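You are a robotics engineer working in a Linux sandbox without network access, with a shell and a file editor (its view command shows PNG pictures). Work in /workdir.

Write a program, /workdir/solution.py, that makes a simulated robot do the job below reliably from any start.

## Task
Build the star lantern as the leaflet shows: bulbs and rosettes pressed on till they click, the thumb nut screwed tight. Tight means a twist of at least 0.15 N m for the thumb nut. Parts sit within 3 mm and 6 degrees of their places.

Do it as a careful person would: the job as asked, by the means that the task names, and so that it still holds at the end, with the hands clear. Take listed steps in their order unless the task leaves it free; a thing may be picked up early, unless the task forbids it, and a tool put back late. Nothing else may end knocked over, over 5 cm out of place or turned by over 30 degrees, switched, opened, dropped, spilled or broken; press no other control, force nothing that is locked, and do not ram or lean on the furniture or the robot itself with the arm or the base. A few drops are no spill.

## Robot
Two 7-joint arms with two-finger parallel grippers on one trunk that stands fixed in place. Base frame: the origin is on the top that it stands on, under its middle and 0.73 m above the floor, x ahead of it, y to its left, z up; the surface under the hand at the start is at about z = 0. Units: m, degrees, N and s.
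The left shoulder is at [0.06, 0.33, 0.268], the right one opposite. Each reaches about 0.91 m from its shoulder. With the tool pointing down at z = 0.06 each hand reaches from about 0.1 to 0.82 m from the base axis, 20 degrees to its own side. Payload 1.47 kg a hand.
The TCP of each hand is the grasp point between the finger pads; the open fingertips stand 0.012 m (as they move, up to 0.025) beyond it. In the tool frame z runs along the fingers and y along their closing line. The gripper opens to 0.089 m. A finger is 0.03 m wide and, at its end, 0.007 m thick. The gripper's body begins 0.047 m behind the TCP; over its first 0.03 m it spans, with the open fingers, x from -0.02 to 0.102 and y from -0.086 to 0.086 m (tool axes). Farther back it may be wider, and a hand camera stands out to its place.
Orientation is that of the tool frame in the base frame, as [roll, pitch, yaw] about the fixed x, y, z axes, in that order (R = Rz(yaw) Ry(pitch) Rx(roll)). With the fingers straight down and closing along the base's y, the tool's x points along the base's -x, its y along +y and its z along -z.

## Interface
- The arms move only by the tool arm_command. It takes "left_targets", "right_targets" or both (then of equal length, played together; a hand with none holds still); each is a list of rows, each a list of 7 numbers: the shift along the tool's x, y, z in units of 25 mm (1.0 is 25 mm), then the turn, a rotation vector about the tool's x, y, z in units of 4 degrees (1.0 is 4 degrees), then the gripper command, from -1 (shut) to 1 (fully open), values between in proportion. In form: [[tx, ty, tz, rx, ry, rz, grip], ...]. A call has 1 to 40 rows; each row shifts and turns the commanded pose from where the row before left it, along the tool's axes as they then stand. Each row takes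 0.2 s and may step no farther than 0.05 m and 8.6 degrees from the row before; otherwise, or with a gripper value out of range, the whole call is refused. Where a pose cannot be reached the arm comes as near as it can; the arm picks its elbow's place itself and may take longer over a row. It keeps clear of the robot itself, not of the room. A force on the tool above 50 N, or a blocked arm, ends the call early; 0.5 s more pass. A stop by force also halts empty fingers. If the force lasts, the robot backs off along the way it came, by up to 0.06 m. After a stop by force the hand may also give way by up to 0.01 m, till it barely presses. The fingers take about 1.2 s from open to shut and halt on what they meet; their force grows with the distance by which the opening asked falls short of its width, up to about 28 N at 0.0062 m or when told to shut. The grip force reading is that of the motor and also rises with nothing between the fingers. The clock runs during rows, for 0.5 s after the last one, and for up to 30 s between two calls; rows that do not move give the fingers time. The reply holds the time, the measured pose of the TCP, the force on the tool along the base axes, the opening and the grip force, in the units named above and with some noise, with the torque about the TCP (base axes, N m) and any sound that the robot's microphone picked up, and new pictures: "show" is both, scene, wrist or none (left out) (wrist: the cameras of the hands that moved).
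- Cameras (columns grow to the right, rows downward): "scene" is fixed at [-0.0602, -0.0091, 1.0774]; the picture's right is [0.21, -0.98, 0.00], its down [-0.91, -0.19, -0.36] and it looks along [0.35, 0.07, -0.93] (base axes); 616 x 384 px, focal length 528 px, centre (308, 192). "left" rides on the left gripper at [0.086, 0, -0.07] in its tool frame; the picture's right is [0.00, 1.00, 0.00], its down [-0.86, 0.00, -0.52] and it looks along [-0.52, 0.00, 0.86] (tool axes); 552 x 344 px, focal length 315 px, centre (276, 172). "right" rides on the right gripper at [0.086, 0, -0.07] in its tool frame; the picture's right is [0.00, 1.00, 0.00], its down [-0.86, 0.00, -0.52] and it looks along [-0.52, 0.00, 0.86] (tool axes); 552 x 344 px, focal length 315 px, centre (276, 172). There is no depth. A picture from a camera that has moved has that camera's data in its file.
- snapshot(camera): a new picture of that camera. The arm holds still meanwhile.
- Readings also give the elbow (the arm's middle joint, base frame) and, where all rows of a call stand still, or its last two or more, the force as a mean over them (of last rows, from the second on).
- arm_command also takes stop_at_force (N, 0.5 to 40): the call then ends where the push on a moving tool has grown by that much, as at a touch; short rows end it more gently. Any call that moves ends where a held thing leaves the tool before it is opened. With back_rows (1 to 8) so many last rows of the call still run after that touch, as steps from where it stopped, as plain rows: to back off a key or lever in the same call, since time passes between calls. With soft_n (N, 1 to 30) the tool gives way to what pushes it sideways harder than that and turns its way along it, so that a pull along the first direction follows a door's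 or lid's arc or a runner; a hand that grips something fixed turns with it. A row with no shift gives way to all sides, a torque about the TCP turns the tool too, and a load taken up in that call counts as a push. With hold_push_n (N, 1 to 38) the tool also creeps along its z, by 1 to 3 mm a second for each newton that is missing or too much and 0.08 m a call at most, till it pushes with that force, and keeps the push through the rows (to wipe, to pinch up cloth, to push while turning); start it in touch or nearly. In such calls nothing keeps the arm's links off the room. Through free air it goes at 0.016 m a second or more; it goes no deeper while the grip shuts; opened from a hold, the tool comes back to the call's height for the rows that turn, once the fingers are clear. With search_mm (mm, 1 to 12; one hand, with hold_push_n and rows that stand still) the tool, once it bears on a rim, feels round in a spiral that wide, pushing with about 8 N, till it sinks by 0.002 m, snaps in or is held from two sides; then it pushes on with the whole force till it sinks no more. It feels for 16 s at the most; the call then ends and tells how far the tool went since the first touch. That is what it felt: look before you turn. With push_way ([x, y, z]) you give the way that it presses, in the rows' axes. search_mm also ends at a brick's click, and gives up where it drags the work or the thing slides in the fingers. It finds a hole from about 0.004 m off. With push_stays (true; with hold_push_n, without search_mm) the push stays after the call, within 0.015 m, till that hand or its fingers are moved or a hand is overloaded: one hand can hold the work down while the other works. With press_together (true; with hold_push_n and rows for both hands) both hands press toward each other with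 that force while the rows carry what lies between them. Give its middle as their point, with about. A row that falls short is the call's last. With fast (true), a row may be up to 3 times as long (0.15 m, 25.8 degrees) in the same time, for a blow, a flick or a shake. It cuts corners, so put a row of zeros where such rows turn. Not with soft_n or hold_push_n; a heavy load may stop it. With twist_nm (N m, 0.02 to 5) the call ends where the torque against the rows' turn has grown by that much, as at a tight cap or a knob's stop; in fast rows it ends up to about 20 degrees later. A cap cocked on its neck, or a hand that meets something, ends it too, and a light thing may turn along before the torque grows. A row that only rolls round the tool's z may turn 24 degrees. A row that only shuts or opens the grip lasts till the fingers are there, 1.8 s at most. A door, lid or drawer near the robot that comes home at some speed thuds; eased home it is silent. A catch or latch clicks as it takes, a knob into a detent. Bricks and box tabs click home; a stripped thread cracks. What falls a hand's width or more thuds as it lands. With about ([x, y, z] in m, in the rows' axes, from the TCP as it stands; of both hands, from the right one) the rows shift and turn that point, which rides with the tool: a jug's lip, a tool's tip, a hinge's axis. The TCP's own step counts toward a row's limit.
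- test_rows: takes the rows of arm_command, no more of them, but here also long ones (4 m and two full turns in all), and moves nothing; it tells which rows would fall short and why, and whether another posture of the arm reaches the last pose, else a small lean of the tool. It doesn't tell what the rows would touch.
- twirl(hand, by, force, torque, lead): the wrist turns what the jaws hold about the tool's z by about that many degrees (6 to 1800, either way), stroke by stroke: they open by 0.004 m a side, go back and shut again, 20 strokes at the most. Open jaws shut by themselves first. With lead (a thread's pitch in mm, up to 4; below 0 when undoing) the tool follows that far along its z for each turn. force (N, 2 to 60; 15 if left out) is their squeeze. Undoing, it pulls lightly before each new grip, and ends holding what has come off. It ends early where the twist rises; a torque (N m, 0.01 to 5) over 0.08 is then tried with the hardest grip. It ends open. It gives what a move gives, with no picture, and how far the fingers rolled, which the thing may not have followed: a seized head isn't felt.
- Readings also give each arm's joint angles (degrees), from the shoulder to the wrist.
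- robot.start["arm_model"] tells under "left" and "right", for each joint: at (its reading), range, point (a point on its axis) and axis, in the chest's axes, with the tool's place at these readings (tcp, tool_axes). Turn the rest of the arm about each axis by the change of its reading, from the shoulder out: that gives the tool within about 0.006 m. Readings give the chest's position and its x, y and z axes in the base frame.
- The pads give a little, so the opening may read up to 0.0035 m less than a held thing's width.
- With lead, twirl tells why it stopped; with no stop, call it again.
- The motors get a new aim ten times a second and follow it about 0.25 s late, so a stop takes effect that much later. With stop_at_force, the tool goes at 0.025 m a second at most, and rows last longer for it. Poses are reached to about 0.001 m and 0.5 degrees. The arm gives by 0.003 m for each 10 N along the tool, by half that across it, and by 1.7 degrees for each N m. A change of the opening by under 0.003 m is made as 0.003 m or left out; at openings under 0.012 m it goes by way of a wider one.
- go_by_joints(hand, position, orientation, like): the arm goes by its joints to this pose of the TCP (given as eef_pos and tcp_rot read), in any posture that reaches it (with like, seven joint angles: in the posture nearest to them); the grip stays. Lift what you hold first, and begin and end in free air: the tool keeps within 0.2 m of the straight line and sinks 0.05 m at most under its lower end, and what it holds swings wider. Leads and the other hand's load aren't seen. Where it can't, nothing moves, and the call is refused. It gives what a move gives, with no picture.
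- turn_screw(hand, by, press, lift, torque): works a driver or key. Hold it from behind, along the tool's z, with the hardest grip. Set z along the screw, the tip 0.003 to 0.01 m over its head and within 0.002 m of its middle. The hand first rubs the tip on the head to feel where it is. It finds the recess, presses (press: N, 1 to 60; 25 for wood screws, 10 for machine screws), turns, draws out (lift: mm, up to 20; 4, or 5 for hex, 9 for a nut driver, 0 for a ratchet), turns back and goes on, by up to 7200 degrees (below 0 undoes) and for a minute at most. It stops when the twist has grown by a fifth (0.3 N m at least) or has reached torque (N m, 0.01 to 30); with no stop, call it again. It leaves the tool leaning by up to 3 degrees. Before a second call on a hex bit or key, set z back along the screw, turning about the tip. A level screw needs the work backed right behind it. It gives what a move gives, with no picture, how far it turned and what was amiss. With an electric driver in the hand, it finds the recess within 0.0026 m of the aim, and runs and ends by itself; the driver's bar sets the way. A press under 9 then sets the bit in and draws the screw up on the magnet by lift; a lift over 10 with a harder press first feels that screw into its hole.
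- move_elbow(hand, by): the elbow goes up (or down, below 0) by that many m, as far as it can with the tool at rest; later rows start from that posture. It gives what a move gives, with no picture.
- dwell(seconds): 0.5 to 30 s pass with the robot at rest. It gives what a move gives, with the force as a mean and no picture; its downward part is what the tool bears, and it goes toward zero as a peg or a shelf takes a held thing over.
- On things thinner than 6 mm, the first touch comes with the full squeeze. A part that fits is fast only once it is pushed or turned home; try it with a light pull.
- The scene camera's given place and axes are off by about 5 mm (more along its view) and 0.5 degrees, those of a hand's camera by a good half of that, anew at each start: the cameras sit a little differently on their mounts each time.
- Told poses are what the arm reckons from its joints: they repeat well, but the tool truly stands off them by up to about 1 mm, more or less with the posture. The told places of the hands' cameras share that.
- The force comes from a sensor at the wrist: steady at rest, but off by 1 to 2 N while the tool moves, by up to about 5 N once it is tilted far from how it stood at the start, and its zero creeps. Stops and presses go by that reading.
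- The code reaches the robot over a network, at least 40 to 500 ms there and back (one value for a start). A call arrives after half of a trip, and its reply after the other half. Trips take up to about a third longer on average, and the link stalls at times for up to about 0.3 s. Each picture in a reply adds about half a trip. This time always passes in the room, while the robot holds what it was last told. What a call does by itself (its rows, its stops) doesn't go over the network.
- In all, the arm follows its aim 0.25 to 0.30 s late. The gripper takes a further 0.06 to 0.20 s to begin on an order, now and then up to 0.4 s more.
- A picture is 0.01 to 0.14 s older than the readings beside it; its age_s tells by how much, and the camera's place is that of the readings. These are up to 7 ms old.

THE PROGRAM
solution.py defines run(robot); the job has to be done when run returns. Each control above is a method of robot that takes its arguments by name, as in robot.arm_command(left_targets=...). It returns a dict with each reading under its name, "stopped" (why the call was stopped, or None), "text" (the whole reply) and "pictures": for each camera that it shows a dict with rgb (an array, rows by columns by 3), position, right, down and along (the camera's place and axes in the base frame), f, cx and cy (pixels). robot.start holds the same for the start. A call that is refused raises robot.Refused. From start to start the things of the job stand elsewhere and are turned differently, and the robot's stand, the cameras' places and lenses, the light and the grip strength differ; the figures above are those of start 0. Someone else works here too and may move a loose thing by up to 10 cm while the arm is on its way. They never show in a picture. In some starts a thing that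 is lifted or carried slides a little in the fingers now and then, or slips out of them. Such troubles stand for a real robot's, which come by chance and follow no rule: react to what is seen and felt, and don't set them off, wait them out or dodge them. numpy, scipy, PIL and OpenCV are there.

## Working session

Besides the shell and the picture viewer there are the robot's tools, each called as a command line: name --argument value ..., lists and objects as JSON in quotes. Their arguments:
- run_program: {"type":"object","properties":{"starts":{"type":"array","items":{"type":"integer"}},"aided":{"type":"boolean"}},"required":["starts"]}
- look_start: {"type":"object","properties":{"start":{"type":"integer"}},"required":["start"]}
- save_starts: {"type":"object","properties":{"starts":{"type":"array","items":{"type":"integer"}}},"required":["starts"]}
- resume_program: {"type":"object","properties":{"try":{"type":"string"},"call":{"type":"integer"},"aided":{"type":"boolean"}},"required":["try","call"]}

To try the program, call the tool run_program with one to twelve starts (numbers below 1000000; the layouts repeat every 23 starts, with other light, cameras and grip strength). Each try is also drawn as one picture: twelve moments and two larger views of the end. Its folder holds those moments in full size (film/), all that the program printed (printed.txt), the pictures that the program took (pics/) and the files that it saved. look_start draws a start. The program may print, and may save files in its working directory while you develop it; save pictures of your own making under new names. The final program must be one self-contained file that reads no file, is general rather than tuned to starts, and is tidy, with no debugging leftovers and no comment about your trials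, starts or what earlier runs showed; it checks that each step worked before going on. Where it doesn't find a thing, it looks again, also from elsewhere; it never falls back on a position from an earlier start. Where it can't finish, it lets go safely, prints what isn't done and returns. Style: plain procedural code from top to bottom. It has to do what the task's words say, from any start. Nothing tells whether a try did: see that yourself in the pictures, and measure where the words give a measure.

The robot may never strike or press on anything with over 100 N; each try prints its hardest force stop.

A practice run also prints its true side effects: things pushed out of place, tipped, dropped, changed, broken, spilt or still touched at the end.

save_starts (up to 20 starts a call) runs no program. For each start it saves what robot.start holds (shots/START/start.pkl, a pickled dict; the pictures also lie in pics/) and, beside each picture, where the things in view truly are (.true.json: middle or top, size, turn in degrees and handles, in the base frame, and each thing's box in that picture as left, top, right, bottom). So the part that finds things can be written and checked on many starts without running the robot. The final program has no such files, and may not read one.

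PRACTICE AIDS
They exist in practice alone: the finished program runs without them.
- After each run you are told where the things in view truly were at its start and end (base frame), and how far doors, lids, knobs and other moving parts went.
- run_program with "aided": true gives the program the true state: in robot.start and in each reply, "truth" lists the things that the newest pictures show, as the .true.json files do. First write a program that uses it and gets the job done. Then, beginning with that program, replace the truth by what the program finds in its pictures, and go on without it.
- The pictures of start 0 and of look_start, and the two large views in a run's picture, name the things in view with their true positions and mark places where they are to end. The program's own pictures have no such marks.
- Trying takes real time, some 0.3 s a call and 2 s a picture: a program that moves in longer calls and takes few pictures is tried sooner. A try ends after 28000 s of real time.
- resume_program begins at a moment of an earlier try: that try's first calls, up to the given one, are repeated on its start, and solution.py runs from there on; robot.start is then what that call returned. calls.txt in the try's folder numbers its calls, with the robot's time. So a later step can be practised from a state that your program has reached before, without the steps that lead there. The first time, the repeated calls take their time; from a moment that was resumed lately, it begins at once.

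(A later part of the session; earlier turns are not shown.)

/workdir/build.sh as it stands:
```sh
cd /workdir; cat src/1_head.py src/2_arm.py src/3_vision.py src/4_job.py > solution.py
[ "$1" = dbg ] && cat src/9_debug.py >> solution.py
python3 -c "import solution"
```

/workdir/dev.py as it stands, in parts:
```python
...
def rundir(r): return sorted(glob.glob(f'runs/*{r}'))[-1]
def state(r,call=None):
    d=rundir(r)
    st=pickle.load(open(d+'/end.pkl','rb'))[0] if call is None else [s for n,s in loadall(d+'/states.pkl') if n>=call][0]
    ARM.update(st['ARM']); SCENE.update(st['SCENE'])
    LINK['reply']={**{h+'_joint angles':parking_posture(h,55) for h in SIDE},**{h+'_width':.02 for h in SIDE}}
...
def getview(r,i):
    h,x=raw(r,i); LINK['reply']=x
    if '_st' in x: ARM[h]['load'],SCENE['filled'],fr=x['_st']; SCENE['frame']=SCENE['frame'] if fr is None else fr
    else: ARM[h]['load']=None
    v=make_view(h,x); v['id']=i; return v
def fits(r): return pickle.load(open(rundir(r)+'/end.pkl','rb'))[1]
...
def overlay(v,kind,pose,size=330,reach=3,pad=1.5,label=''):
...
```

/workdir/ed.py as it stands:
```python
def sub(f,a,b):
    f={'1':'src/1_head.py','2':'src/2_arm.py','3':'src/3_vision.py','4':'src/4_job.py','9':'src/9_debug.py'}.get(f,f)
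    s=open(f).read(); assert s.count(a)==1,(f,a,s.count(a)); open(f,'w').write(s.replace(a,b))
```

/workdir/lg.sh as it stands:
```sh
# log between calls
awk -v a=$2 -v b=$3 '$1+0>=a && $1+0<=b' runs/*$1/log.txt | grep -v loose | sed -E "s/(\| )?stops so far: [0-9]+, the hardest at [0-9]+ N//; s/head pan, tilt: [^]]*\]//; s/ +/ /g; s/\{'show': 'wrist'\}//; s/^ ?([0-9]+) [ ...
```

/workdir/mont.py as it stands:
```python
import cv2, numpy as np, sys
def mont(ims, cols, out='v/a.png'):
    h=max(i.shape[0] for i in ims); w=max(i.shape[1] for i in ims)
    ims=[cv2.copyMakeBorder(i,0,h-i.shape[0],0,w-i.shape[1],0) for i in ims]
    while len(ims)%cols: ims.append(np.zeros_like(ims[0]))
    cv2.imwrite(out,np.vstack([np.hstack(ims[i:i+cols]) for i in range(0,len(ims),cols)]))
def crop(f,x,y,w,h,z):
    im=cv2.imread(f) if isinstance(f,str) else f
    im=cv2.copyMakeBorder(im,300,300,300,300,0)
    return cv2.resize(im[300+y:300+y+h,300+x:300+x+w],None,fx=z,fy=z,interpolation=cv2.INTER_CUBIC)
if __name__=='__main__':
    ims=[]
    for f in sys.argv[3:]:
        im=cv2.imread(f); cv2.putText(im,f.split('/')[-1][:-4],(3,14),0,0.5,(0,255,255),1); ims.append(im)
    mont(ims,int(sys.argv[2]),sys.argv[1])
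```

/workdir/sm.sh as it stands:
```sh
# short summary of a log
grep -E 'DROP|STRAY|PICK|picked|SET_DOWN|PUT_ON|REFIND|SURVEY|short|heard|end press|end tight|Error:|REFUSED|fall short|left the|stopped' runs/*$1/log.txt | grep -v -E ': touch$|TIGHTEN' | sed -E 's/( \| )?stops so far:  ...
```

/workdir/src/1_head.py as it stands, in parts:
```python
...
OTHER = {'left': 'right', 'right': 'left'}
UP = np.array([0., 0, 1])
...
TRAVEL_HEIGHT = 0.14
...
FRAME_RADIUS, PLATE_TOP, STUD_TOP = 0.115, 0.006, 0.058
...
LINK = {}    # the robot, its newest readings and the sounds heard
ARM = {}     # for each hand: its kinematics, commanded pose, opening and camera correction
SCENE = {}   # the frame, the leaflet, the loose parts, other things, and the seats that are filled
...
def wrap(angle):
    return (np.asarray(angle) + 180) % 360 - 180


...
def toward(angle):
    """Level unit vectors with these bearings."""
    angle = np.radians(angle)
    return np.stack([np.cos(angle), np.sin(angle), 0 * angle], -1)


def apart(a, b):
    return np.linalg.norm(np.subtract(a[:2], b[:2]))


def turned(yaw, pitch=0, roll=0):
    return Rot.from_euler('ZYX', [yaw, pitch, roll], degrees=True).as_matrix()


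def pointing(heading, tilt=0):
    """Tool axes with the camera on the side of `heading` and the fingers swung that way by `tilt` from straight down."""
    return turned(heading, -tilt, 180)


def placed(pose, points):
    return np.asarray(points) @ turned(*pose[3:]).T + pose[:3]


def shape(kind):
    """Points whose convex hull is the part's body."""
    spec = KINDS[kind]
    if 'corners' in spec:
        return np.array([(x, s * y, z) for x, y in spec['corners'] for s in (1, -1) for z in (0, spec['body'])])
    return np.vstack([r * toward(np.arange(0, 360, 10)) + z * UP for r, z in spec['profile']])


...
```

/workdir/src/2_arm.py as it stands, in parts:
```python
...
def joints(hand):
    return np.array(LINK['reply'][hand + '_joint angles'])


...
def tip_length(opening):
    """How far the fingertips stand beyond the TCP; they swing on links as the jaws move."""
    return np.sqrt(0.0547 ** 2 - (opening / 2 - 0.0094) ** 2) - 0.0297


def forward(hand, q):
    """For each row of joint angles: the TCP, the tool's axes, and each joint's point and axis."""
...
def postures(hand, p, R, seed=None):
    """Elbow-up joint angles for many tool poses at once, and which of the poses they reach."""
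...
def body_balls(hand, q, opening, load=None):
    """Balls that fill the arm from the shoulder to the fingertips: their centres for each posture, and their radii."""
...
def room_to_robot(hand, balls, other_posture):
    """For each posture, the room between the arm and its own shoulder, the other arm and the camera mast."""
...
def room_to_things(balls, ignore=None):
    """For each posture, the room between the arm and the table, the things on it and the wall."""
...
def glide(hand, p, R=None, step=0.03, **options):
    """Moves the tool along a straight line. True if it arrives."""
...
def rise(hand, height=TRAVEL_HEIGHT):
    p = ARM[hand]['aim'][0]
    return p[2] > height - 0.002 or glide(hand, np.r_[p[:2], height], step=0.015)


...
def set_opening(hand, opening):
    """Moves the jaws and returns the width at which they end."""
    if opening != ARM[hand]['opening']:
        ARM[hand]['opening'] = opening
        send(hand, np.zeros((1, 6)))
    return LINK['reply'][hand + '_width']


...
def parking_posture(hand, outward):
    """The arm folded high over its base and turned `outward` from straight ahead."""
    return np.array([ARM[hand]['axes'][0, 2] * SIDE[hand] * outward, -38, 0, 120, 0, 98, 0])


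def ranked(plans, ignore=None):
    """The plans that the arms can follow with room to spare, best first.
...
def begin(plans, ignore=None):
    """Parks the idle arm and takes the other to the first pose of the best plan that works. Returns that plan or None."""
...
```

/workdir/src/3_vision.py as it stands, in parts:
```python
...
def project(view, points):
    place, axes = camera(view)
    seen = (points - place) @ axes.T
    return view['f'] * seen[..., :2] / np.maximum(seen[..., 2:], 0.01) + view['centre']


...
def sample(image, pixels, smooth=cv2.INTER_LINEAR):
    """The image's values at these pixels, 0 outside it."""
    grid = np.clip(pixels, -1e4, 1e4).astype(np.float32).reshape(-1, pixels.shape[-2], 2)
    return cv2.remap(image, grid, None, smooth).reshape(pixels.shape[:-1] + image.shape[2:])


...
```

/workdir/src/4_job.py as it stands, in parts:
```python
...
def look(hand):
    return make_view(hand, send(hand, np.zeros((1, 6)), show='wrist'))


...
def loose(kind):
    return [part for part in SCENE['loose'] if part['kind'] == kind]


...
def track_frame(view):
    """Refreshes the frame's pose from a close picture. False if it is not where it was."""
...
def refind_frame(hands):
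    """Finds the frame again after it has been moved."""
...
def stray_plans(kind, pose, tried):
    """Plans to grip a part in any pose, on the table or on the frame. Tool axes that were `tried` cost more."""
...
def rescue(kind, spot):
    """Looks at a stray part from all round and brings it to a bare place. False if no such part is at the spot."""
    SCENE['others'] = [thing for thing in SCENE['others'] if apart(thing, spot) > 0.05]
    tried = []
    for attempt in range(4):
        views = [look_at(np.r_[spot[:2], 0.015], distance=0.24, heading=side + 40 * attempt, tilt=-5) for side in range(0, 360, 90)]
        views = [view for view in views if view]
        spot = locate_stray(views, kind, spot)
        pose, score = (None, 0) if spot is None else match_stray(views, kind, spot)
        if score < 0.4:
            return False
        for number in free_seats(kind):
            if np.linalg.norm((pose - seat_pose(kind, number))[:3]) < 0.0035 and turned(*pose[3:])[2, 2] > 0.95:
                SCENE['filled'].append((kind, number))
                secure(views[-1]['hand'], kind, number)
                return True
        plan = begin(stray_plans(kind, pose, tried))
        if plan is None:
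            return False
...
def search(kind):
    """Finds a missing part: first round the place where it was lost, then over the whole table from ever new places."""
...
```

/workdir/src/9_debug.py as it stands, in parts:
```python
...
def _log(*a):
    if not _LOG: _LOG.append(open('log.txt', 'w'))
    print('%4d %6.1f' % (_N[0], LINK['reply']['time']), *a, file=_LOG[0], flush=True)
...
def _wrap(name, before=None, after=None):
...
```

```bash
cd /workdir && python3 - <<'EOF'
from ed import sub
sub('1',"FRAME_RADIUS, PLATE_TOP, STUD_TOP = 0.115, 0.006, 0.058\n","FRAME_RADIUS, PLATE_TOP, STUD_TOP, STUD_WIDTH = 0.115, 0.006, 0.058, 0.01\nFIRM_HEADING = 19  # the frame's turn against the table at which it bears a press on any seat without skidding\n")
sub('4','''def hover(hand, kind,''','''def turn_frame():
    """Turns the frame to its firm heading, holding it by the stud and leaning it a little on its rim."""
    for _ in range(3):
        frame, table = SCENE['frame'], SCENE['leaflet'][3]
        turn, height = wrap(5 * (table + FIRM_HEADING - frame[3])) / 5, STUD_TOP / 2 + tip_length(STUD_WIDTH)
        stages = ((TRAVEL_HEIGHT, -turn / 2), (height, -turn / 2), (height + 0.002, -turn / 2), (height + 0.002, turn / 2))
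        plan = abs(turn) > 2.5 and begin([
            dict(hand=hand, opening=0.025, cost=0,
                 poses=[(np.r_[frame[:2], z], turned(table + yaw, 0, -1.5) @ pointing(heading)) for z, yaw in stages])
            for hand in SIDE for heading in (0, 180)])
        if not plan:
            return
        hand = plan['hand']
        if track_frame(look(hand)) and glide(hand, *plan['poses'][1], step=0.015):
            if abs(set_opening(hand, 0) - STUD_WIDTH) < 0.003:
                for p, R in plan['poses'][2:]:
                    glide(hand, p, R)
                SCENE['frame'][3] += turn
            set_opening(hand, plan['opening'])
        rise(hand)
        refind_frame([hand])


def hover(hand, kind,''')
sub('4','''    if SCENE['lost'] is not None or not loose(kind):
        search(kind)
        return
''','''    if SCENE['lost'] is not None or not loose(kind):
        search(kind)
        return
    if kind == 'bulb':
        turn_frame()
''')
sub('9',"'touch_top')","'touch_top')\n_wrap('turn_frame', after=lambda r: _log('  heading %.1f' % (wrap(5 * (SCENE['frame'][3] - SCENE['leaflet'][3])) / 5)))\nfor _n in ('stand_up', 'put_on', 'set_down', 'tighten', 'press_home', 'inspect', 'survey_views', 'refind_frame')") if 0 else None
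sub('9',"_wrap('short_of_seat'","_wrap('turn_frame', after=lambda r: _log('  heading %.1f' % (wrap(5 * (SCENE['frame'][3] - SCENE['leaflet'][3])) / 5)))\n_wrap('short_of_seat'")
sub('9',"len(_CNT) > 8","len(_CNT) > 14")
EOF
for s in 12 18 19 7; do echo "== $s"; bash sm.sh 024_start$s 6000 | rev | cut -c1-1500 | rev; done
```

```text
== 12
== 18
== 19
== 7bash: rev: command not found
bash: rev: command not found
bash: rev: command not found
bash: rev: command not found
bash: rev: command not found
bash: rev: command not found
bash: rev: command not found
bash: rev: command not found
```

```bash
cd /workdir && python3 - <<'EOF'
from ed import sub
sub('4','''    if SCENE['lost'] is not None or not loose(kind):
        search(kind)
        return
    if kind == 'bulb':
        turn_frame()
''','''    if kind == 'bulb':
        turn_frame()
    if SCENE['lost'] is not None or not loose(kind):
        search(kind)
        return
''')
EOF
for s in 12 18 19 7; do echo "== $s"; bash sm.sh 024_start$s 6000 | tail -c 1500; done
```

```text
== 12
65,380) l on s5.2 s1.1 s1.7 snap26 | 381 sta(325,-138) l on s1.3 | 402 sta(295,-275) l on s1.4 | 424 sta(419,-287) l DROP thud-0 446 PICK RESCUE [ 419.9 -285. 15. ] lean 1 score 0.69 dn | 477 sta(405,-220) r on s1.5 | 497 sta(150,-164) l dn | 514 sta(315,-145) l on s1.6 | 535 sta(117,91) r on s0.9 | 561 ros(392,226) r on s2.5 snap8 | 584 ros(410,296) l on s2.6 snap7 | 609 ros(380,404) l DROP thud-0 630 PICK RESCUE [382.4 404.6 15. ] lean 2 score 0.86 dn | 658 ros(420,365) l on s7.3 s2.3 s3.0 snap10 | 681 ros(483,252) l on s2.7 snap9 | 703 ros(236,301) r DROP thud-0 727 PICK RESCUE [145.8 365.1 15. ] lean 76 score 0.85 unreach 750 PICK RESCUE [373.2 499.5 15. ] lean 154 score 0.58 lean 153 score 0.58 SLIP@791 lean 156 score 0.61 lean 155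 score 0.61 SURVEY 0 | 851 ros(142,370) unreach FAIL SURVEY 0 | 897 ros(142,370) unreach FAIL SURVEY 0 | 943 ros(142,370) unreach FAIL SURVEY 0 | 989 ros(141,370) unreach FAIL SURVEY 0 | 1035 ros(142,370) unreach FAIL SURVEY 0 | 1081 ros(142,370) unreach FAIL SURVEY 0 | 1127 ros(141,370) unreach FAIL SURVEY 0 | 1173 ros(142,370) unreach FAIL SURVEY 0 | 1219 ros(142,370) unreach FAIL SURVEY 0 | 1265 ros(142,370) unreach FAIL SURVEY 0 | 1311 ros(141,370) unreach FAIL SURVEY 0 | 1357 ros(142,370) unreach FAIL SURVEY 0 | 1403 ros(142,370) unreach FAIL SURVEY 0 | 1449 ros(142,370) unreach FAIL SURVEY 0 | 1495 ros(141,370) unreach FAIL SURVEY 0 | 1541 ros(141,370) unreach FAIL SURVEY 0 | 1587 ros(141,371) unreach FAIL SURVEY 0 KeyError: 'too long' 

== 18
s are from after the stop); the commanded pose | 166 bul(284,238) FAIL | 178 bul(309,123) r dn | 196 bul(150,95) r on s2.7 snap31 | 230 bul(76,176) l DROP thud0 251 PICK RESCUE [ 75.9 121.7 15. ] lean 101 score 0.88 dn | 282 bul(165,50) r dn | 299 bul(120,125) r on s2.9 snap16 | 331 bul(363,261) l dn | 350 bul(120,-130) l on s2.7 snap14 | 382 bul(348,339) FAIL | 386 bul(282,237) FAIL | 396 bul(348,342) l dn | 413 bul(345,140) l dn | 430 bul(120,-130) l on s0.8 s1.2 snap30 | 471 sta(143,-225) l dn | 489 sta(210,-175) l on s1.1 | 510 sta(249,-297) l dn | 526 sta(180,-130) l DROP 546 PICK RESCUE [ 205.4 -150.6 15. ] lean 2 score 0.69 dn | 577 sta(180,-130) l on s1.3 | 598 sta(360,-267) l DROP thud0 619 PICK RESCUE [ 387.7 -194.4 15. ] lean 92 score 0.89 dn | 648 sta(345,-265) r on s1.9 | 671 sta(357,-440) r on s1.3 | 692 sta(496,-399) r on s1.4 | 717 ros(252,173) r on s2.8 snap10 | 740 ros(274,314) r DROP thud-0 762 PICK RESCUE [275.6 312.7 15. ] lean 3 score 0.85 dn | 794 ros(315,-295) l on s6.3 s1.0 s1.4 snap7 | 820 ros(441,107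) l on s6.4 s1.7 s3.1 snap6 | 845 ros(397,208) l on s7.1 s1.8 s2.3 snap9 | 870 ros(147,-31) l DROP 891 PICK RESCUE [276.7 -67. 15. ] lean 94 score 0.91 SURVEY 0 930 PICK RESCUE [394.8 379.1 15. ] lean 171 score 0.48 lean 167 score 0.50 lean 171 score 0.51 lean 169 score 0.50 1035 PICK RESCUE [398.5 411.6 15. ] lean 166 score 0.54 lean 168 score 0.50 lean 167 score 0.54 lean 170 score 0.53 SURVEY 1 1154 PICK RESCUE [376.7 505.5 15. ] SURVEY -1 SURVEY 2 

== 19
SURVEY 0 | 61 bul(349,308) l dn | 77 bul(420,215) l on s2.4 96 stopped in row 1 (left hand): the force on the tool passed its limit at 50 N (the readings are from after the stop); the commanded pose i dn | 103 bul(405,200) l on s3.1 snap24 | 133 bul(390,278) l dn | 150 bul(420,245) l on s1.8 snap23 | 183 bul(291,177) l dn | 199 bul(420,245) l DROP thud0 SURVEY 0 | 245 bul(424,244) r on s2.7 snap22 | 276 bul(173,151) r dn | 293 bul(210,170) r on s2.7 snap30 | 326 bul(337,209) l dn | 344 bul(405,245) l on s2.5 snap15 | 381 sta(220,-229) l DROP 403 PICK RESCUE [ 235.8 -200. 15. ] lean 2 score 0.68 dn | 431 sta(405,245) l on s1.7 | 452 sta(373,-195) FAIL | 463 sta(440,-370) r DROP 484 PICK RESCUE [ 434.8 -370.5 15. ] lean 1 score 0.67 dn | 511 sta(390,-370) r DROP 531 PICK RESCUE [ 439.4 -238.8 15. ] lean 3 score 0.66 dn | 561 sta(390,-370) r DROP 581 PICK RESCUE [ 351.6 -228.3 15. ] lean 94 score 0.18 594 PICK RESCUE [ 279.1 -291. 15. ] refused lean 151 score 0.76 refused 621 . arm_c l [ 198.1 -248. 154.2] F [-0.5, -0.3, 0.3] w 31.6 left hand out of reach, approached as far as the arm can: row 2 (row 2: the ar dn 

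== 7
46.1 300.2 15. ] lean 179 score 0.98 dn 693 PICK RESCUE [361.8 153.8 15. ] lean 83 score 0.86 dn | 724 ros(360,155) l DROP thud0 745 PICK RESCUE [360.1 154.1 15. ] lean 3 score 0.86 dn | 775 ros(360,155) l DROP thud0 794 PICK RESCUE [361.4 155.3 15. ] lean 4 score 0.87 dn | 824 ros(360,155) l on s2.6 snap8 | 846 ros(147,103) r DROP thud0 868 PICK RESCUE [109.5 61.3 15. ] lean 2 score 0.88 dn | 897 ros(360,140) l on s7.3 snap7 s0.6 | 918 ros(110,208) r dn | 935 ros(210,170) r on s7.4 s2.0 s3.6 snap11 | 963 cen(328,-387) r DROP thud0 983 PICK RESCUE [ 324.5 -388.9 15. ] lean 1 score 0.99 dn | 1010 cen(315,200) r DROP thud0 1030 PICK RESCUE [360.4 78.1 15. ] lean 3 score 0.99 dn | 1059 cen(315,200) r DROP thud0 1083 PICK RESCUE [306.8 116.9 15. ] lean 2 score 0.99 dn | 1112 cen(315,200) r DROP thud-0 1137 PICK RESCUE [323.6 193.6 15. ] lean 2 score 0.99 dn | 1169 cen(315,200) r on s10.8 s1.2 s2.6 | 1201 thu(557,-301) r DROP thud-0 1222 PICK RESCUE [ 558.5 -301.7 15. ] lean 2 score 0.96 dn | 1252 thu(315,200) r DROP thud-0 1272 PICK RESCUE [266.7 163.4 15. ] lean 1 score 0.95 dn | 1304 thu(285,170) r on s13.3 s14.1 dn | 1329 thu(210,170) r on s12.8 s13.6 dn | 1356 thu(210,170) r DROP thud-0 1375 PICK RESCUE [236.9 154.7 15. ] lean 86 score 0.95 dn | 1407 thu(210,170) r DROP thud-0 1429 PICK RESCUE [240.1 95.2 15. ] lean 4 score 0.84 dn | 1460 thu(210,170) r on s8.4  if roll(hand, max(120 - wrist_angle(hand), 1), 12, THREAD_PITCH, twist_nm=0.09)['stopped']: KeyError: 'too long' 
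```

```bash
cd /workdir && grep -h STRAY runs/02[34]*/log.txt | sed -E 's/.*STRAY ([a-z]+).*lean ([0-9]+) score (.*)/\1 \3(\2)/' | sort | awk '{a[$1]=a[$1]" "$2} END{for(k in a) print k":"a[k]}'; bash lg.sh 024_start19 581 640 230 | grep -v -E "go_by|view|^[0-9]+ [lr] \[.*w 1[34]\.[0-9] *$" | head -50
```

```text
star: 0.18(94) 0.64(3) 0.66(3) 0.67(1) 0.68(2) 0.68(3) 0.69(1) 0.69(1) 0.69(1) 0.69(2) 0.70(2) 0.70(3) 0.70(3) 0.71(1) 0.72(1) 0.74(1) 0.74(2) 0.76(151) 0.78(5) 0.88(92) 0.89(92) 0.97(132) 0.98(180)
centre: 0.90(2) 0.98(3) 0.98(3) 0.98(4) 0.99(0) 0.99(1) 0.99(1) 0.99(1) 0.99(1) 0.99(1) 0.99(2) 0.99(2) 0.99(2) 0.99(2) 0.99(3) 0.99(3) 0.99(5) 0.99(6)
bulb: -0.04(31) -1.35(17) -1.53(22) -1.89(16) -1.98(19) 0.00(28) 0.00(29) 0.00(29) 0.00(30) 0.00(40) 0.19(3) 0.20(3) 0.71(92) 0.73(91) 0.74(91) 0.74(94) 0.76(91) 0.77(100) 0.77(94) 0.78(93) 0.79(92) 0.81(97) 0.82(3) 0.83(94) 0.83(98) 0.87(91) 0.88(101) 0.88(87) 0.90(88) 0.90(90) 0.90(91)
thumb: 0.84(4) 0.87(88) 0.90(88) 0.91(83) 0.94(5) 0.95(1) 0.95(86) 0.96(2) 0.97(178)
rosette: 0.48(171) 0.50(167) 0.50(168) 0.50(169) 0.51(171) 0.53(170) 0.54(166) 0.54(167) 0.54(169) 0.55(165) 0.56(167) 0.57(166) 0.58(153) 0.58(154) 0.61(155) 0.61(156) 0.82(77) 0.82(84) 0.83(91) 0.83(98) 0.84(100) 0.84(2) 0.84(23) 0.84(98) 0.85(3) 0.85(3) 0.85(4) 0.85(76) 0.85(77) 0.85(78) 0.85(83) 0.86(2) 0.86(3) 0.86(3) 0.86(7) 0.86(83) 0.86(83) 0.86(84) 0.87(19) 0.87(3) 0.87(4) 0.87(4) 0.87(4) 0.87(4) 0.87(42) 0.87(83) 0.87(83) 0.88(2) 0.88(6) 0.88(89) 0.88(90) 0.89(3) 0.89(4) 0.91(94) 0.97(165) 0.97(170) 0.97(171) 0.97(171) 0.97(171) 0.97(172) 0.97(172) 0.97(177) 0.98(171) 0.98(171) 0.98(172) 0.98(172) 0.98(173) 0.98(174) 0.98(176) 0.98(177) 0.98(177) 0.98(179)
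581 PICK RESCUE [ 351.6 -228.3 15. ]
581 ranked 144 -> 128 [('r', 0.12, None, None)]
584 ranked 144 -> 128 [('r', 0.13, None, None)]
587 ranked 144 -> 128 [('l', 0.41, None, None)]
591 ranked 144 -> 128 [('l', 0.15, None, None)]
594 STRAY star point [118, 119, 120, 121] [ 350.8 -229.5 10. ] [ 344.8 -229.6 21.4 -60.7 19.8 -94.1] lean 94 score 0.18
594 end rescue False
594 PICK RESCUE [ 279.1 -291. 15. ]
594 ranked 144 -> 111 [('l', 0.16, None, None)]
597 ranked 144 -> 111 [('l', 0.5, None, None)]
600 ranked 144 -> 111 [('l', 1.14, None, None)]
604 ranked 144 -> 111 [('l', 0.32, None, None)]
609 STRAY star point [122, 123, 124, 125] [ 281.8 -287.7 18.6] [ 276.3 -290.9 36.3 122.2 -0. 150.6] lean 151 score 0.76
609 ranked 28 -> 1 [('l', 23.4, None, None)]
610 l [ 279.5 -304.3 168.2] F [0.1, -0.1, 0.1] w 63.6 
616 l [ 275.9 -295.4 69.5] F [-0.3, -0.4, 0.8] w 63.6 
617 l [ 275.4 -295.4 42.4] F [-0.6, -0.4, 1.0] w 63.6 {'stop_at_force': 4} 
618 l [ 275.5 -295.2 42.3] F [-0.2, -0.1, 1.0] w 31.6 
619 l [ 275.8 -295.2 69.2] F [-0.2, -0.4, 0.3] w 31.6 
620 l [ 198.2 -247. 140.1] F [-0.1, -0.5, 0.7] w 31.6 
621 l [ 198.1 -248. 154.2] F [-0.5, -0.3, 0.3] w 31.6 left hand out of reach, approached as far as the arm can: row 2 (row 2: the arm would meet the other arm; short by 0.012 m and 0.0 degrees) 
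621 SET_DOWN left
621 ranked 384 -> 202 [('l', 0.34, 0, 0)]
621 ranked 384 -> 209 [('l', 6.21, None, None)]
621 ranked 384 -> 202 [('l', 0.34, 0, 0)]
621 ranked 384 -> 209 [('l', 6.21, None, None)]
621 ranked 384 -> 202 [('l', 0.34, 0, 0)]
621 ranked 384 -> 209 [('l', 6.21, None, None)]
621 SET_DOWN left
621 ranked 384 -> 202 [('l', 0.34, 0, 0)]
621 ranked 384 -> 209 [('l', 6.21, None, None)]
621 ranked 384 -> 202 [('l', 0.34, 0, 0)]
621 ranked 384 -> 209 [('l', 6.21, None, None)]
621 ranked 384 -> 202 [('l', 0.34, 0, 0)]
621 ranked 384 -> 209 [('l', 6.21, None, None)]
622 l [ 199.5 -247.2 45.7] F [-0.4, -0.4, 1.1] w 30.4 {'stop_at_force': 3} | stopped in row 24 (left hand): touch
623 l [ 199.5 -247.1 45.6] F [-0.3, -0.3, 1.0] w 37.8 
624 l [ 199.2 -246.8 140.3] F [-0.3, -0.4, 0.8] w 37.8 
```

```bash
cd /workdir && bash lg.sh 024_start19 604 616 260 | grep -E "go_by|REFUSED"; cat > t51.py <<'EOF'
from dev import *
import re
r='024_start19'; state(r,594)
L=[l for l in open(rundir(r)+'/log.txt') if 'go_by' in l and 'REFUSED' not in l and int(l.split()[0])<=616]
for h in SIDE:
    l=[l for l in L if 'go_by '+h[0] in l][-1]; LINK['reply'][h+'_joint angles']=np.array(re.findall(r'\[([^\]]*)\]',l)[2].split(),float)
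pose=np.array([.2763,-.2909,.0363,122.2,0,150.6])
SCENE['others']=[t for t in SCENE['others'] if apart(t,pose)>.05]
plan=ranked(stray_plans('star point',pose,[]))[0]; p,R=plan['poses'][-1]
print(plan['q'],plan['parked'],R)
ARM['left']['load']=dict(plan,kind='star point',width=.0316,at=(pose[:3]-p)@R,axes=R.T@turned(*pose[3:]))
q,ok=postures('left',np.array([[.1981,-.248,.1542]]),R[None],joints('left')[None]); LINK['reply']['left_joint angles']=now=q[0]; print(q,ok)
hand='left';q=parking_posture(hand,0)
first, last = (np.array([end[0], -20, 0, 112, 0, 88, end[6]]) for end in (now, q))
arches = [[(now + q) / 2 * (1 - lift) + (first + last) / 2 * lift, q] for lift in (0.25, 0.5, 1)]
raised = np.array([0, -10, 0, 0, 0, 0, 0])
for route in ([q], *arches, [last, q], [first, q], [first, last, q], [now + raised, first, last, q + raised, q]):
    way = np.vstack([np.linspace(a, b, 20) for a, b in zip([now] + route, route)])
    balls = body_balls(hand, way, .03, ARM[hand]['load'])
    a,b=room_to_things(balls), room_to_robot(hand, balls, joints(OTHER[hand])); z=forward(hand, way)[0][:, 2]
    print(1e3*np.array([a[0],a.min(),b[0],b.min(),z.min()]),a.argmin(),b.argmin())
EOF
python3 t51.py
```

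```text
604 REFUSED go_by_joints right [-55. -38. 0. 120. 0. 98. 0.] it found no way there; nothing moved
605 . go_by l [324.8 330.4 408.8] F [0.1, -0.1, 0.2] w 14.0 [ 0 -38 0 120 0 98 0] 
606 . go_by r [ 211.5 -547.7 408.5] F [0.7, 0.0, -0.9] w 14.0 [-55 -38 0 120 0 98 0] 
607 . go_by l [ 278.5 -305.5 167.3] F [-0.4, -0.1, 0.6] w 14.0 [ 72 52 0 48 -1 84 -18] 
610 REFUSED go_by_joints right [-130. -38. 0. 120. 0. 98. 0.] it found no way there; nothing moved
611 . go_by l [324.9 330.3 408.8] F [0.1, 0.3, 0.5] w 63.6 [ 0 -38 0 120 0 98 0] 
612 . go_by r [-111. -533. 409.] F [0.7, 0.3, -0.9] w 14.0 [-126 -38 -3 120 -2 98 2] 
613 . go_by l [430.4 330.6 380. ] F [0.0, 0.2, 0.1] w 63.6 [ 0 -20 0 112 0 88 0] 
614 . go_by l [ 197.7 -247.4 139.8] F [-0.3, -0.5, 0.5] w 63.6 [ 90 20 -4 118 -82 39 84] 
[ 89.8  19.6  -3.8 118.4 -82.5  39.3  83.6] [-130.  -38.    0.  120.    0.   98.    0.] [[ 0.1 -0.7  0.7]
 [-0.8 -0.5 -0.4]
 [ 0.6 -0.5 -0.6]]
[[ 87.1  18.   -0.7 118.4 -81.3  40.4  81.3]] [ True]
[ 34.2  34.2   1.   -0.9 154.2] 0 3
[ 34.2  34.2   1.   -7.7 154.2] 0 5
[ 34.2  34.2   1.  -12.9 154.2] 0 5
[ 34.2  34.2   1.  -20.  154.2] 0 5
[ 34.2  34.2   1.   -1.  154.2] 0 3
[ 34.2  34.2   1.  -55.9 154.2] 0 11
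[ 34.2  34.2   1.  -55.9 154.2] 0 11
[ 34.2  30.1   1.  -66.5 154.2] 10 19
```

```bash
cd /workdir && python3 - <<'EOF'
from ed import sub
sub('2','''    for route in ([q], *arches, [last, q], [first, q], [first, last, q], [now + raised, first, last, q + raised, q]):''','''    sidesteps = [[now + step, q] for step in 12 * np.vstack([np.eye(6, 7), -np.eye(6, 7)])]
    for route in ([q], *arches, [last, q], [first, q], [first, last, q], [now + raised, first, last, q + raised, q], *sidesteps):''')
sub('4',"        if score < 0.4:\n","        if score < (0.5 if kind in ('bulb', 'star point') else 0.7):\n")
s=open('t51.py').read().replace("for route in ([q], *arches, [last, q], [first, q], [first, last, q], [now + raised, first, last, q + raised, q]):","for route in [[now + step, q] for step in 12 * np.vstack([np.eye(6, 7), -np.eye(6, 7)])]:")
open('t51.py','w').write(s)
EOF
python3 t51.py | tail -12; for r in runs/02[34]_*; do echo -n "${r:5} "; bash sm.sh ${r:5} 9000 | tr '|' '\n' | grep -E " (cen|thu)\(" | grep " on " | sed -E 's/ *[0-9]+ (...)\([^)]*\)/\1/' | cut -c1-50 | tr '\n' '|'; echo; done
```

```text
[ 34.2 -20.    1.  -56.1 154.2] 19 14
[ 34.2 -21.    1.    1.   35.2] 19 0
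[ 34.2 -20.3   1.  -55.7 151.2] 19 15
[34.2  4.4  1.   1.  69.9] 19 0
[ 34.2  34.2   1.   -5.4 139.9] 0 23
[ 34.2  34.2   1.    1.  154.2] 0 0
[ 34.2  34.2   1.    1.  154.2] 0 0
[ 34.2  30.1   1.  -68.7 154.2] 8 18
[ 34.2  34.2   1.    1.  154.2] 0 0
[ 34.2   9.3   1.  -64.3 154.2] 12 14
[ 34.2  24.5   1.  -13.7 154.2] 19 19
[ 34.2   4.7   1.  -26.8 147.8] 19 19
023_start1 cen r on s1.1 |thu r on s7.8 seat 0.31 |
023_start12 
023_start15 
023_start16 
023_start17 
023_start18 
023_start19 
023_start20 cen r on s1.7 |thu r on s8.9 seat 0.3 |
023_start21 
023_start22 
023_start6 cen l on s1.1 |thu l on s8.7 seat 0.28 |
023_start7 
024_start0 cen r on s8.9 s1.2 s2.6 |thu l on s9.1 seat 0.32 |
024_start12 
024_start15 cen l on s1.5 |thu l on s8.6 seat 0.37 |
024_start16 cen l on s1.7 |thu l on s9.2 seat 0.28 |
024_start17 cen r on s1.6 |thu r on s9.1 seat 0.29000000000000004 |
024_start18 
024_start19 
024_start21 cen r on s0.9 |thu r on s11.6 s12.6 dn |thu r on s11.7 s5.9 seat 0.28 |
024_start22 cen l on s1.3 |thu r on s8.5 seat 0.3 |
024_start4 cen l on s9.1 s-0.1 s0.2 |thu r on s7.8 s8.8 seat 0.32 |
024_start7 cen r on s10.8 s1.2 s2.6 |thu r on s13.3 s14.1 dn |thu r on s12.8 s13.6 dn |thu r on s8.4  if roll(hand, max(120 - wrist_angle|
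024_start9 cen l on s11.0 s1.3 s1.8 |thu l on s7.9 seat 0.33 |
```

```bash
cd /workdir && bash lg.sh 024_start7 1304 1350 250 | grep -v -E "go_by|view|ranked" | head -70; bash sm.sh 024_start21 9000 | tr '|' '\n' | grep -E " thu\("
```

```text
1304 r [285.9 169.5 140.4] F [0.2, 0.4, -0.4] w 32.4 
1304 end set_down None
1304 end rescue True
1304 PICK thumb nut [285. 170. 0. -14.9 0. 0. ]
1305 r [285.8 169.7 140.2] F [0.1, 0.2, -0.4] w 37.3 
1307 r [285.8 169.7 140.2] F [0.0, 0.2, -0.4] w 37.3  
1307 fit thumb nut [232] [286.1 168.9 0.1 0.3 0. 0. ] moved [-0.1 0.3 0.1 0.3 0. 0. ] share 0.81
1308 r [286.4 168.5 57.9] F [0.0, 0.6, -0.2] w 37.3 
1309 r [286.5 168.2 58.1] F [0.0, 0.6, -0.2] w 37.3  
1309 fit thumb nut [232, 233] [285.6 169.2 0.4 -1.1 0. 0. ] moved [-0.4 0.3 0.3 -1.3 0. 0. ] share 0.71
1310 r [285.8 168.6 31.1] F [0.5, 0.9, 0.1] w 37.3 {'stop_at_force': 4} 
1311 r [285.9 168.9 31.4] F [0.1, 0.9, 0.3] w 26.7 
1312 r [285.7 168.6 58.5] F [0.2, 0.7, -0.4] w 26.7 
1313 r [286.4 168.3 140.4] F [0.2, 0.7, 0.1] w 26.7 
1313 picked right [ 0.3 -0. 31. ]
1313 PUT_ON right
1316 r [306.2 -76.1 140. ] F [-0.1, 0.9, -0.2] w 26.7  
1316 fit frame [234] [306.1 -76.1 -0.6 259.1 0. 0. ] moved [-0.2 -0.3 0.1 0. 0. 0. ] share 0.91
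1317 r [306.3 -76.3 96.4] F [0.3, 0.4, -0.2] w 26.7 
1318 r [306.3 -76.4 96.2] F [0.3, 0.4, -0.1] w 26.7  
1318 fit frame [235] [306.2 -75.9 -0.8 259.1 0. 0. ] moved [ 0.2 0.2 -0.2 0. 0. 0. ] share 0.95
1319 r [306.4 -76. 91.7] F [0.3, 0.7, -0.4] w 26.7 
1319 short 16.0 [-0.1 0.1]
1320 r [306.5 -75.7 89. ] F [0.4, 0.9, 0.3] w 26.7 {'stop_at_force': 8} stopped in row 4 (right hand): touch
1320 short 13.3 [-0. 0.4]
1321 r [306.3 -75.9 89. ] F [0.6, -0.5, 6.0] w 26.7 
1321 short 13.3 [-0.1 0.3]
1322 r [306.3 -75.9 89.8] F [0.3, 0.9, -0.4] w 26.7 
1322 short 14.1 [-0.2 0.2]
1323 r [306. -76.3 140.6] F [0.1, 0.7, -0.3] w 26.7 
1323 SET_DOWN right
1326 r [210.3 170.9 42.6] F [0.1, 0.7, -0.2] w 26.7 
1327 r [210.2 170.3 31.7] F [0.4, 1.1, 0.2] w 26.7 {'stop_at_force': 2} stopped in row 16 (right hand): touch
1328 r [210.1 170.3 31.6] F [0.3, 0.9, -0.1] w 33.5 
1329 r [210.2 168.9 140.1] F [0.0, 0.7, 0.1] w 33.5 
1329 end set_down None
1329 end put_on None
1329 PICK thumb nut [210. 170. 0. 58.9 0. 0. ]
1330 r [210.2 168.8 139.6] F [0.0, 0.6, 0.1] w 37.5 
1332 r [210.2 168.8 139.6] F [0.0, 0.7, 0.1] w 37.5  
1332 fit thumb nut [236] [210.7 169.9 0.1 -0.3 0. 0. ] moved [-0.3 -0.1 0.1 -0.3 0. 0. ] share 0.70
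1333 r [211.2 169.8 57.6] F [0.1, 0.9, -0.1] w 37.5 
1334 r [211.1 169.5 57.9] F [0.1, 0.8, 0.0] w 37.5  
1334 fit thumb nut [236, 237] [210. 169.8 0.3 -1.6 0. 0. ] moved [-0.7 -0.1 0.2 -1.4 0. 0. ] share 0.70
1335 r [209.8 169.7 31.2] F [0.1, 0.8, 0.0] w 37.5 {'stop_at_force': 4} 
1336 r [209.9 169.6 31.2] F [0.1, 0.7, 0.4] w 26.7 
1337 r [210.9 169. 57.1] F [0.2, 0.7, -0.5] w 26.7 
1338 r [210.8 169.1 140. ] F [0.1, 0.7, -0.2] w 26.7 
1338 picked right [-0. -0. 30.9]
1338 PUT_ON right
1341 r [306. -76.6 140.3] F [0.1, 0.8, -0.2] w 26.7  
1341 fit frame [238] [306.4 -76. -0.8 259.2 0. 0. ] moved [ 0.2 -0.1 -0. 0. 0. 0. ] share 0.96
1342 r [306.1 -76.2 95.4] F [0.1, 1.0, -0.1] w 26.7 
1343 r [306. -76.2 95.6] F [0.0, 0.9, -0.2] w 26.7  
1343 fit frame [239] [306.4 -76. -0.5 259.2 0. 0. ] moved [ 0. 0. 0.3 -0. 0. 0. ] share 0.98
1344 r [306. -76.2 92.3] F [0.5, 0.8, -0.4] w 26.7 
1344 short 16.4 [-0.4 -0.2]
1345 r [306.7 -75.7 88.7] F [0.3, 0.6, 0.5] w 26.7 {'stop_at_force': 8} stopped in row 4 (right hand): touch
1345 short 12.8 [0.3 0.3]
1346 r [306.6 -75.8 88.7] F [0.3, 0.4, 7.3] w 26.7 
1346 short 12.8 [0.3 0.3]
1347 r [309.5 -74.9 88.7] F [-1.3, 2.8, 7.4] w 26.7 {'hold_push_n': 9, 'search_mm': 3} the right tool went since the first touch: [0.0031, 0.001, 0.0]
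1348 r [309.4 -76.2 88.7] F [0.1, 0.7, 0.5] w 26.7 
1349 r [309.2 -75.7 89.5] F [0.0, 0.9, -0.3] w 26.7 
1349 short 13.6 [2.9 0.3]
1350 r [308.9 -76. 140.5] F [0.2, 0.7, -0.7] w 26.7 
1350 SET_DOWN right
 1162 thu(438,-233) r on s11.6 s12.6 dn 
 1187 thu(345,260) r DROP thud1 SURVEY 0 
 1233 thu(475,381) l DROP thud0 1256 PICK RESCUE [404.6 379.3 15. ] lean 178 score 0.97 dn 1291 PICK RESCUE [ 341.9 -286.8 15. ] lean 88 score 0.87 dn 
 1322 thu(345,260) r on s11.7 s5.9 seat 0.28 
```

```bash
cd /workdir && cat > t52.py <<'EOF'
from dev import *
ims=[]
for r,n in (('024_start7',3),('024_start21',1)):
    state(r)
    F=[f for f in fits(r) if f[1]=='thumb nut' and len(f[0])==2]
    F=[f for f in F if f[0][0] in (232,236)] if n==3 else F[:1]
    for ids,kind,g,d,pose,share in F:
        for i in ids: ims.append(overlay(getview(r,i),kind,pose,size=400,label='%s %d'%(r[4:],i)))
cv2.imwrite('v/a.png',np.vstack([np.hstack(ims[0::2]),np.hstack(ims[1::2])]))
EOF
python3 t52.py
```

```text
(no output)
```

View /workdir/v/a.png

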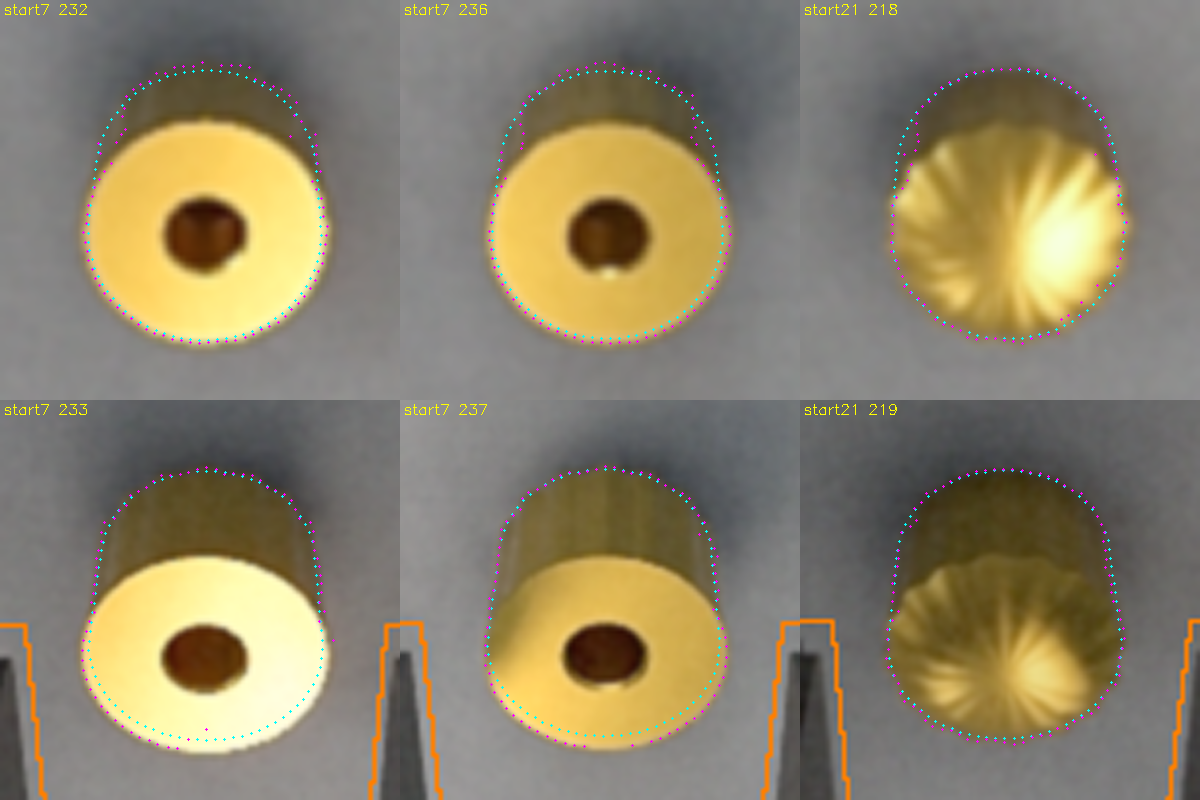

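```bash
cd /workdir && cat >> src/3_vision.py <<'EOF'


def right_way_round(views, pose):
    """The stray thumb nut's pose, turned end over end if the pictures show its dark hole at the other end."""
    height, votes = shape('thumb nut')[:, 2].max(), 0
    for view in views:
        sight = view['place'] - placed(pose, height / 2 * UP)
        facing = sight @ turned(*pose[3:])[:, 2] / np.linalg.norm(sight)
        middle, rim = (sample(view['grey'], project(view, placed(pose, radius * toward(np.arange(0, 360, 30)) + (facing > 0) * height * UP)))
                       for radius in (0.002, 0.0085))
        votes += facing ** 3 * (-2 if middle.min() < 0.6 * np.percentile(rim, 25) else 1)
    flipped = Rot.from_matrix(turned(*pose[3:]) @ turned(0, 180))
    return pose if votes > 0 else np.r_[placed(pose, height * UP), flipped.as_euler('ZYX', degrees=True)]
EOF
python3 - <<'EOF'
from ed import sub
sub('4',"""else 0.7):
            return False
""","""else 0.7):
            return False
        if kind == 'thumb nut':
            pose = right_way_round(views, pose)
""")
EOF
cat > t53.py <<'EOF'
from dev import *
import re
rows=[]
for d in sorted(glob.glob('runs/024*')):
    for l in open(d+'/log.txt'):
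        if 'STRAY thumb' in l:
            r=d[5:]; state(r); a=re.findall(r'\[([^\]]*)\]',l); ids=[int(x) for x in a[0].split(',')]; pose=np.array(a[2].split(),float)/[1e3,1e3,1e3,1,1,1]
            V=[getview(r,i) for i in ids]; p2=right_way_round(V,pose); print(r,l[-22:].strip(),'flipped' if p2 is not pose else '')
            ims=[]
            for v in V:
                c=project(v,placed(p2,.0115*UP)); o=(c-32).astype(int); im=crop(np.clip(v['rgb'][...,::-1],0,255).astype('u1'),*o,64,64,2)
                cv2.circle(im,tuple(((project(v,p2[:3])-o)*2).astype(int).tolist()),2,(255,0,255),-1); ims.append(im)
            rows.append(np.vstack(ims+[0*ims[0]]*(4-len(ims))))
cv2.imwrite('v/a.png',np.hstack(rows))
EOF
python3 t53.py
```

```text
024_start0 .3] lean 5 score 0.94 
024_start21 ] lean 178 score 0.97 
024_start21 6] lean 88 score 0.87 
024_start7 .1] lean 2 score 0.96 
024_start7 .6] lean 1 score 0.95 flipped
024_start7 5] lean 86 score 0.95 
024_start7 .6] lean 4 score 0.84 
024_start9 3] lean 83 score 0.91 
024_start9 9] lean 88 score 0.90 
```

View /workdir/v/a.png

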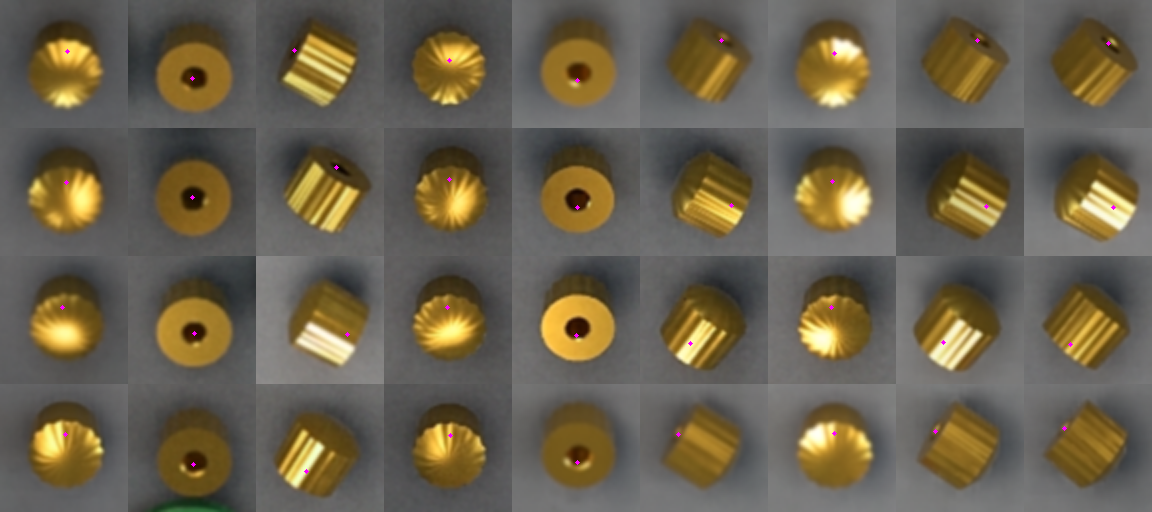

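```bash
cd /workdir && bash build.sh dbg
```

```text
(no output)
```

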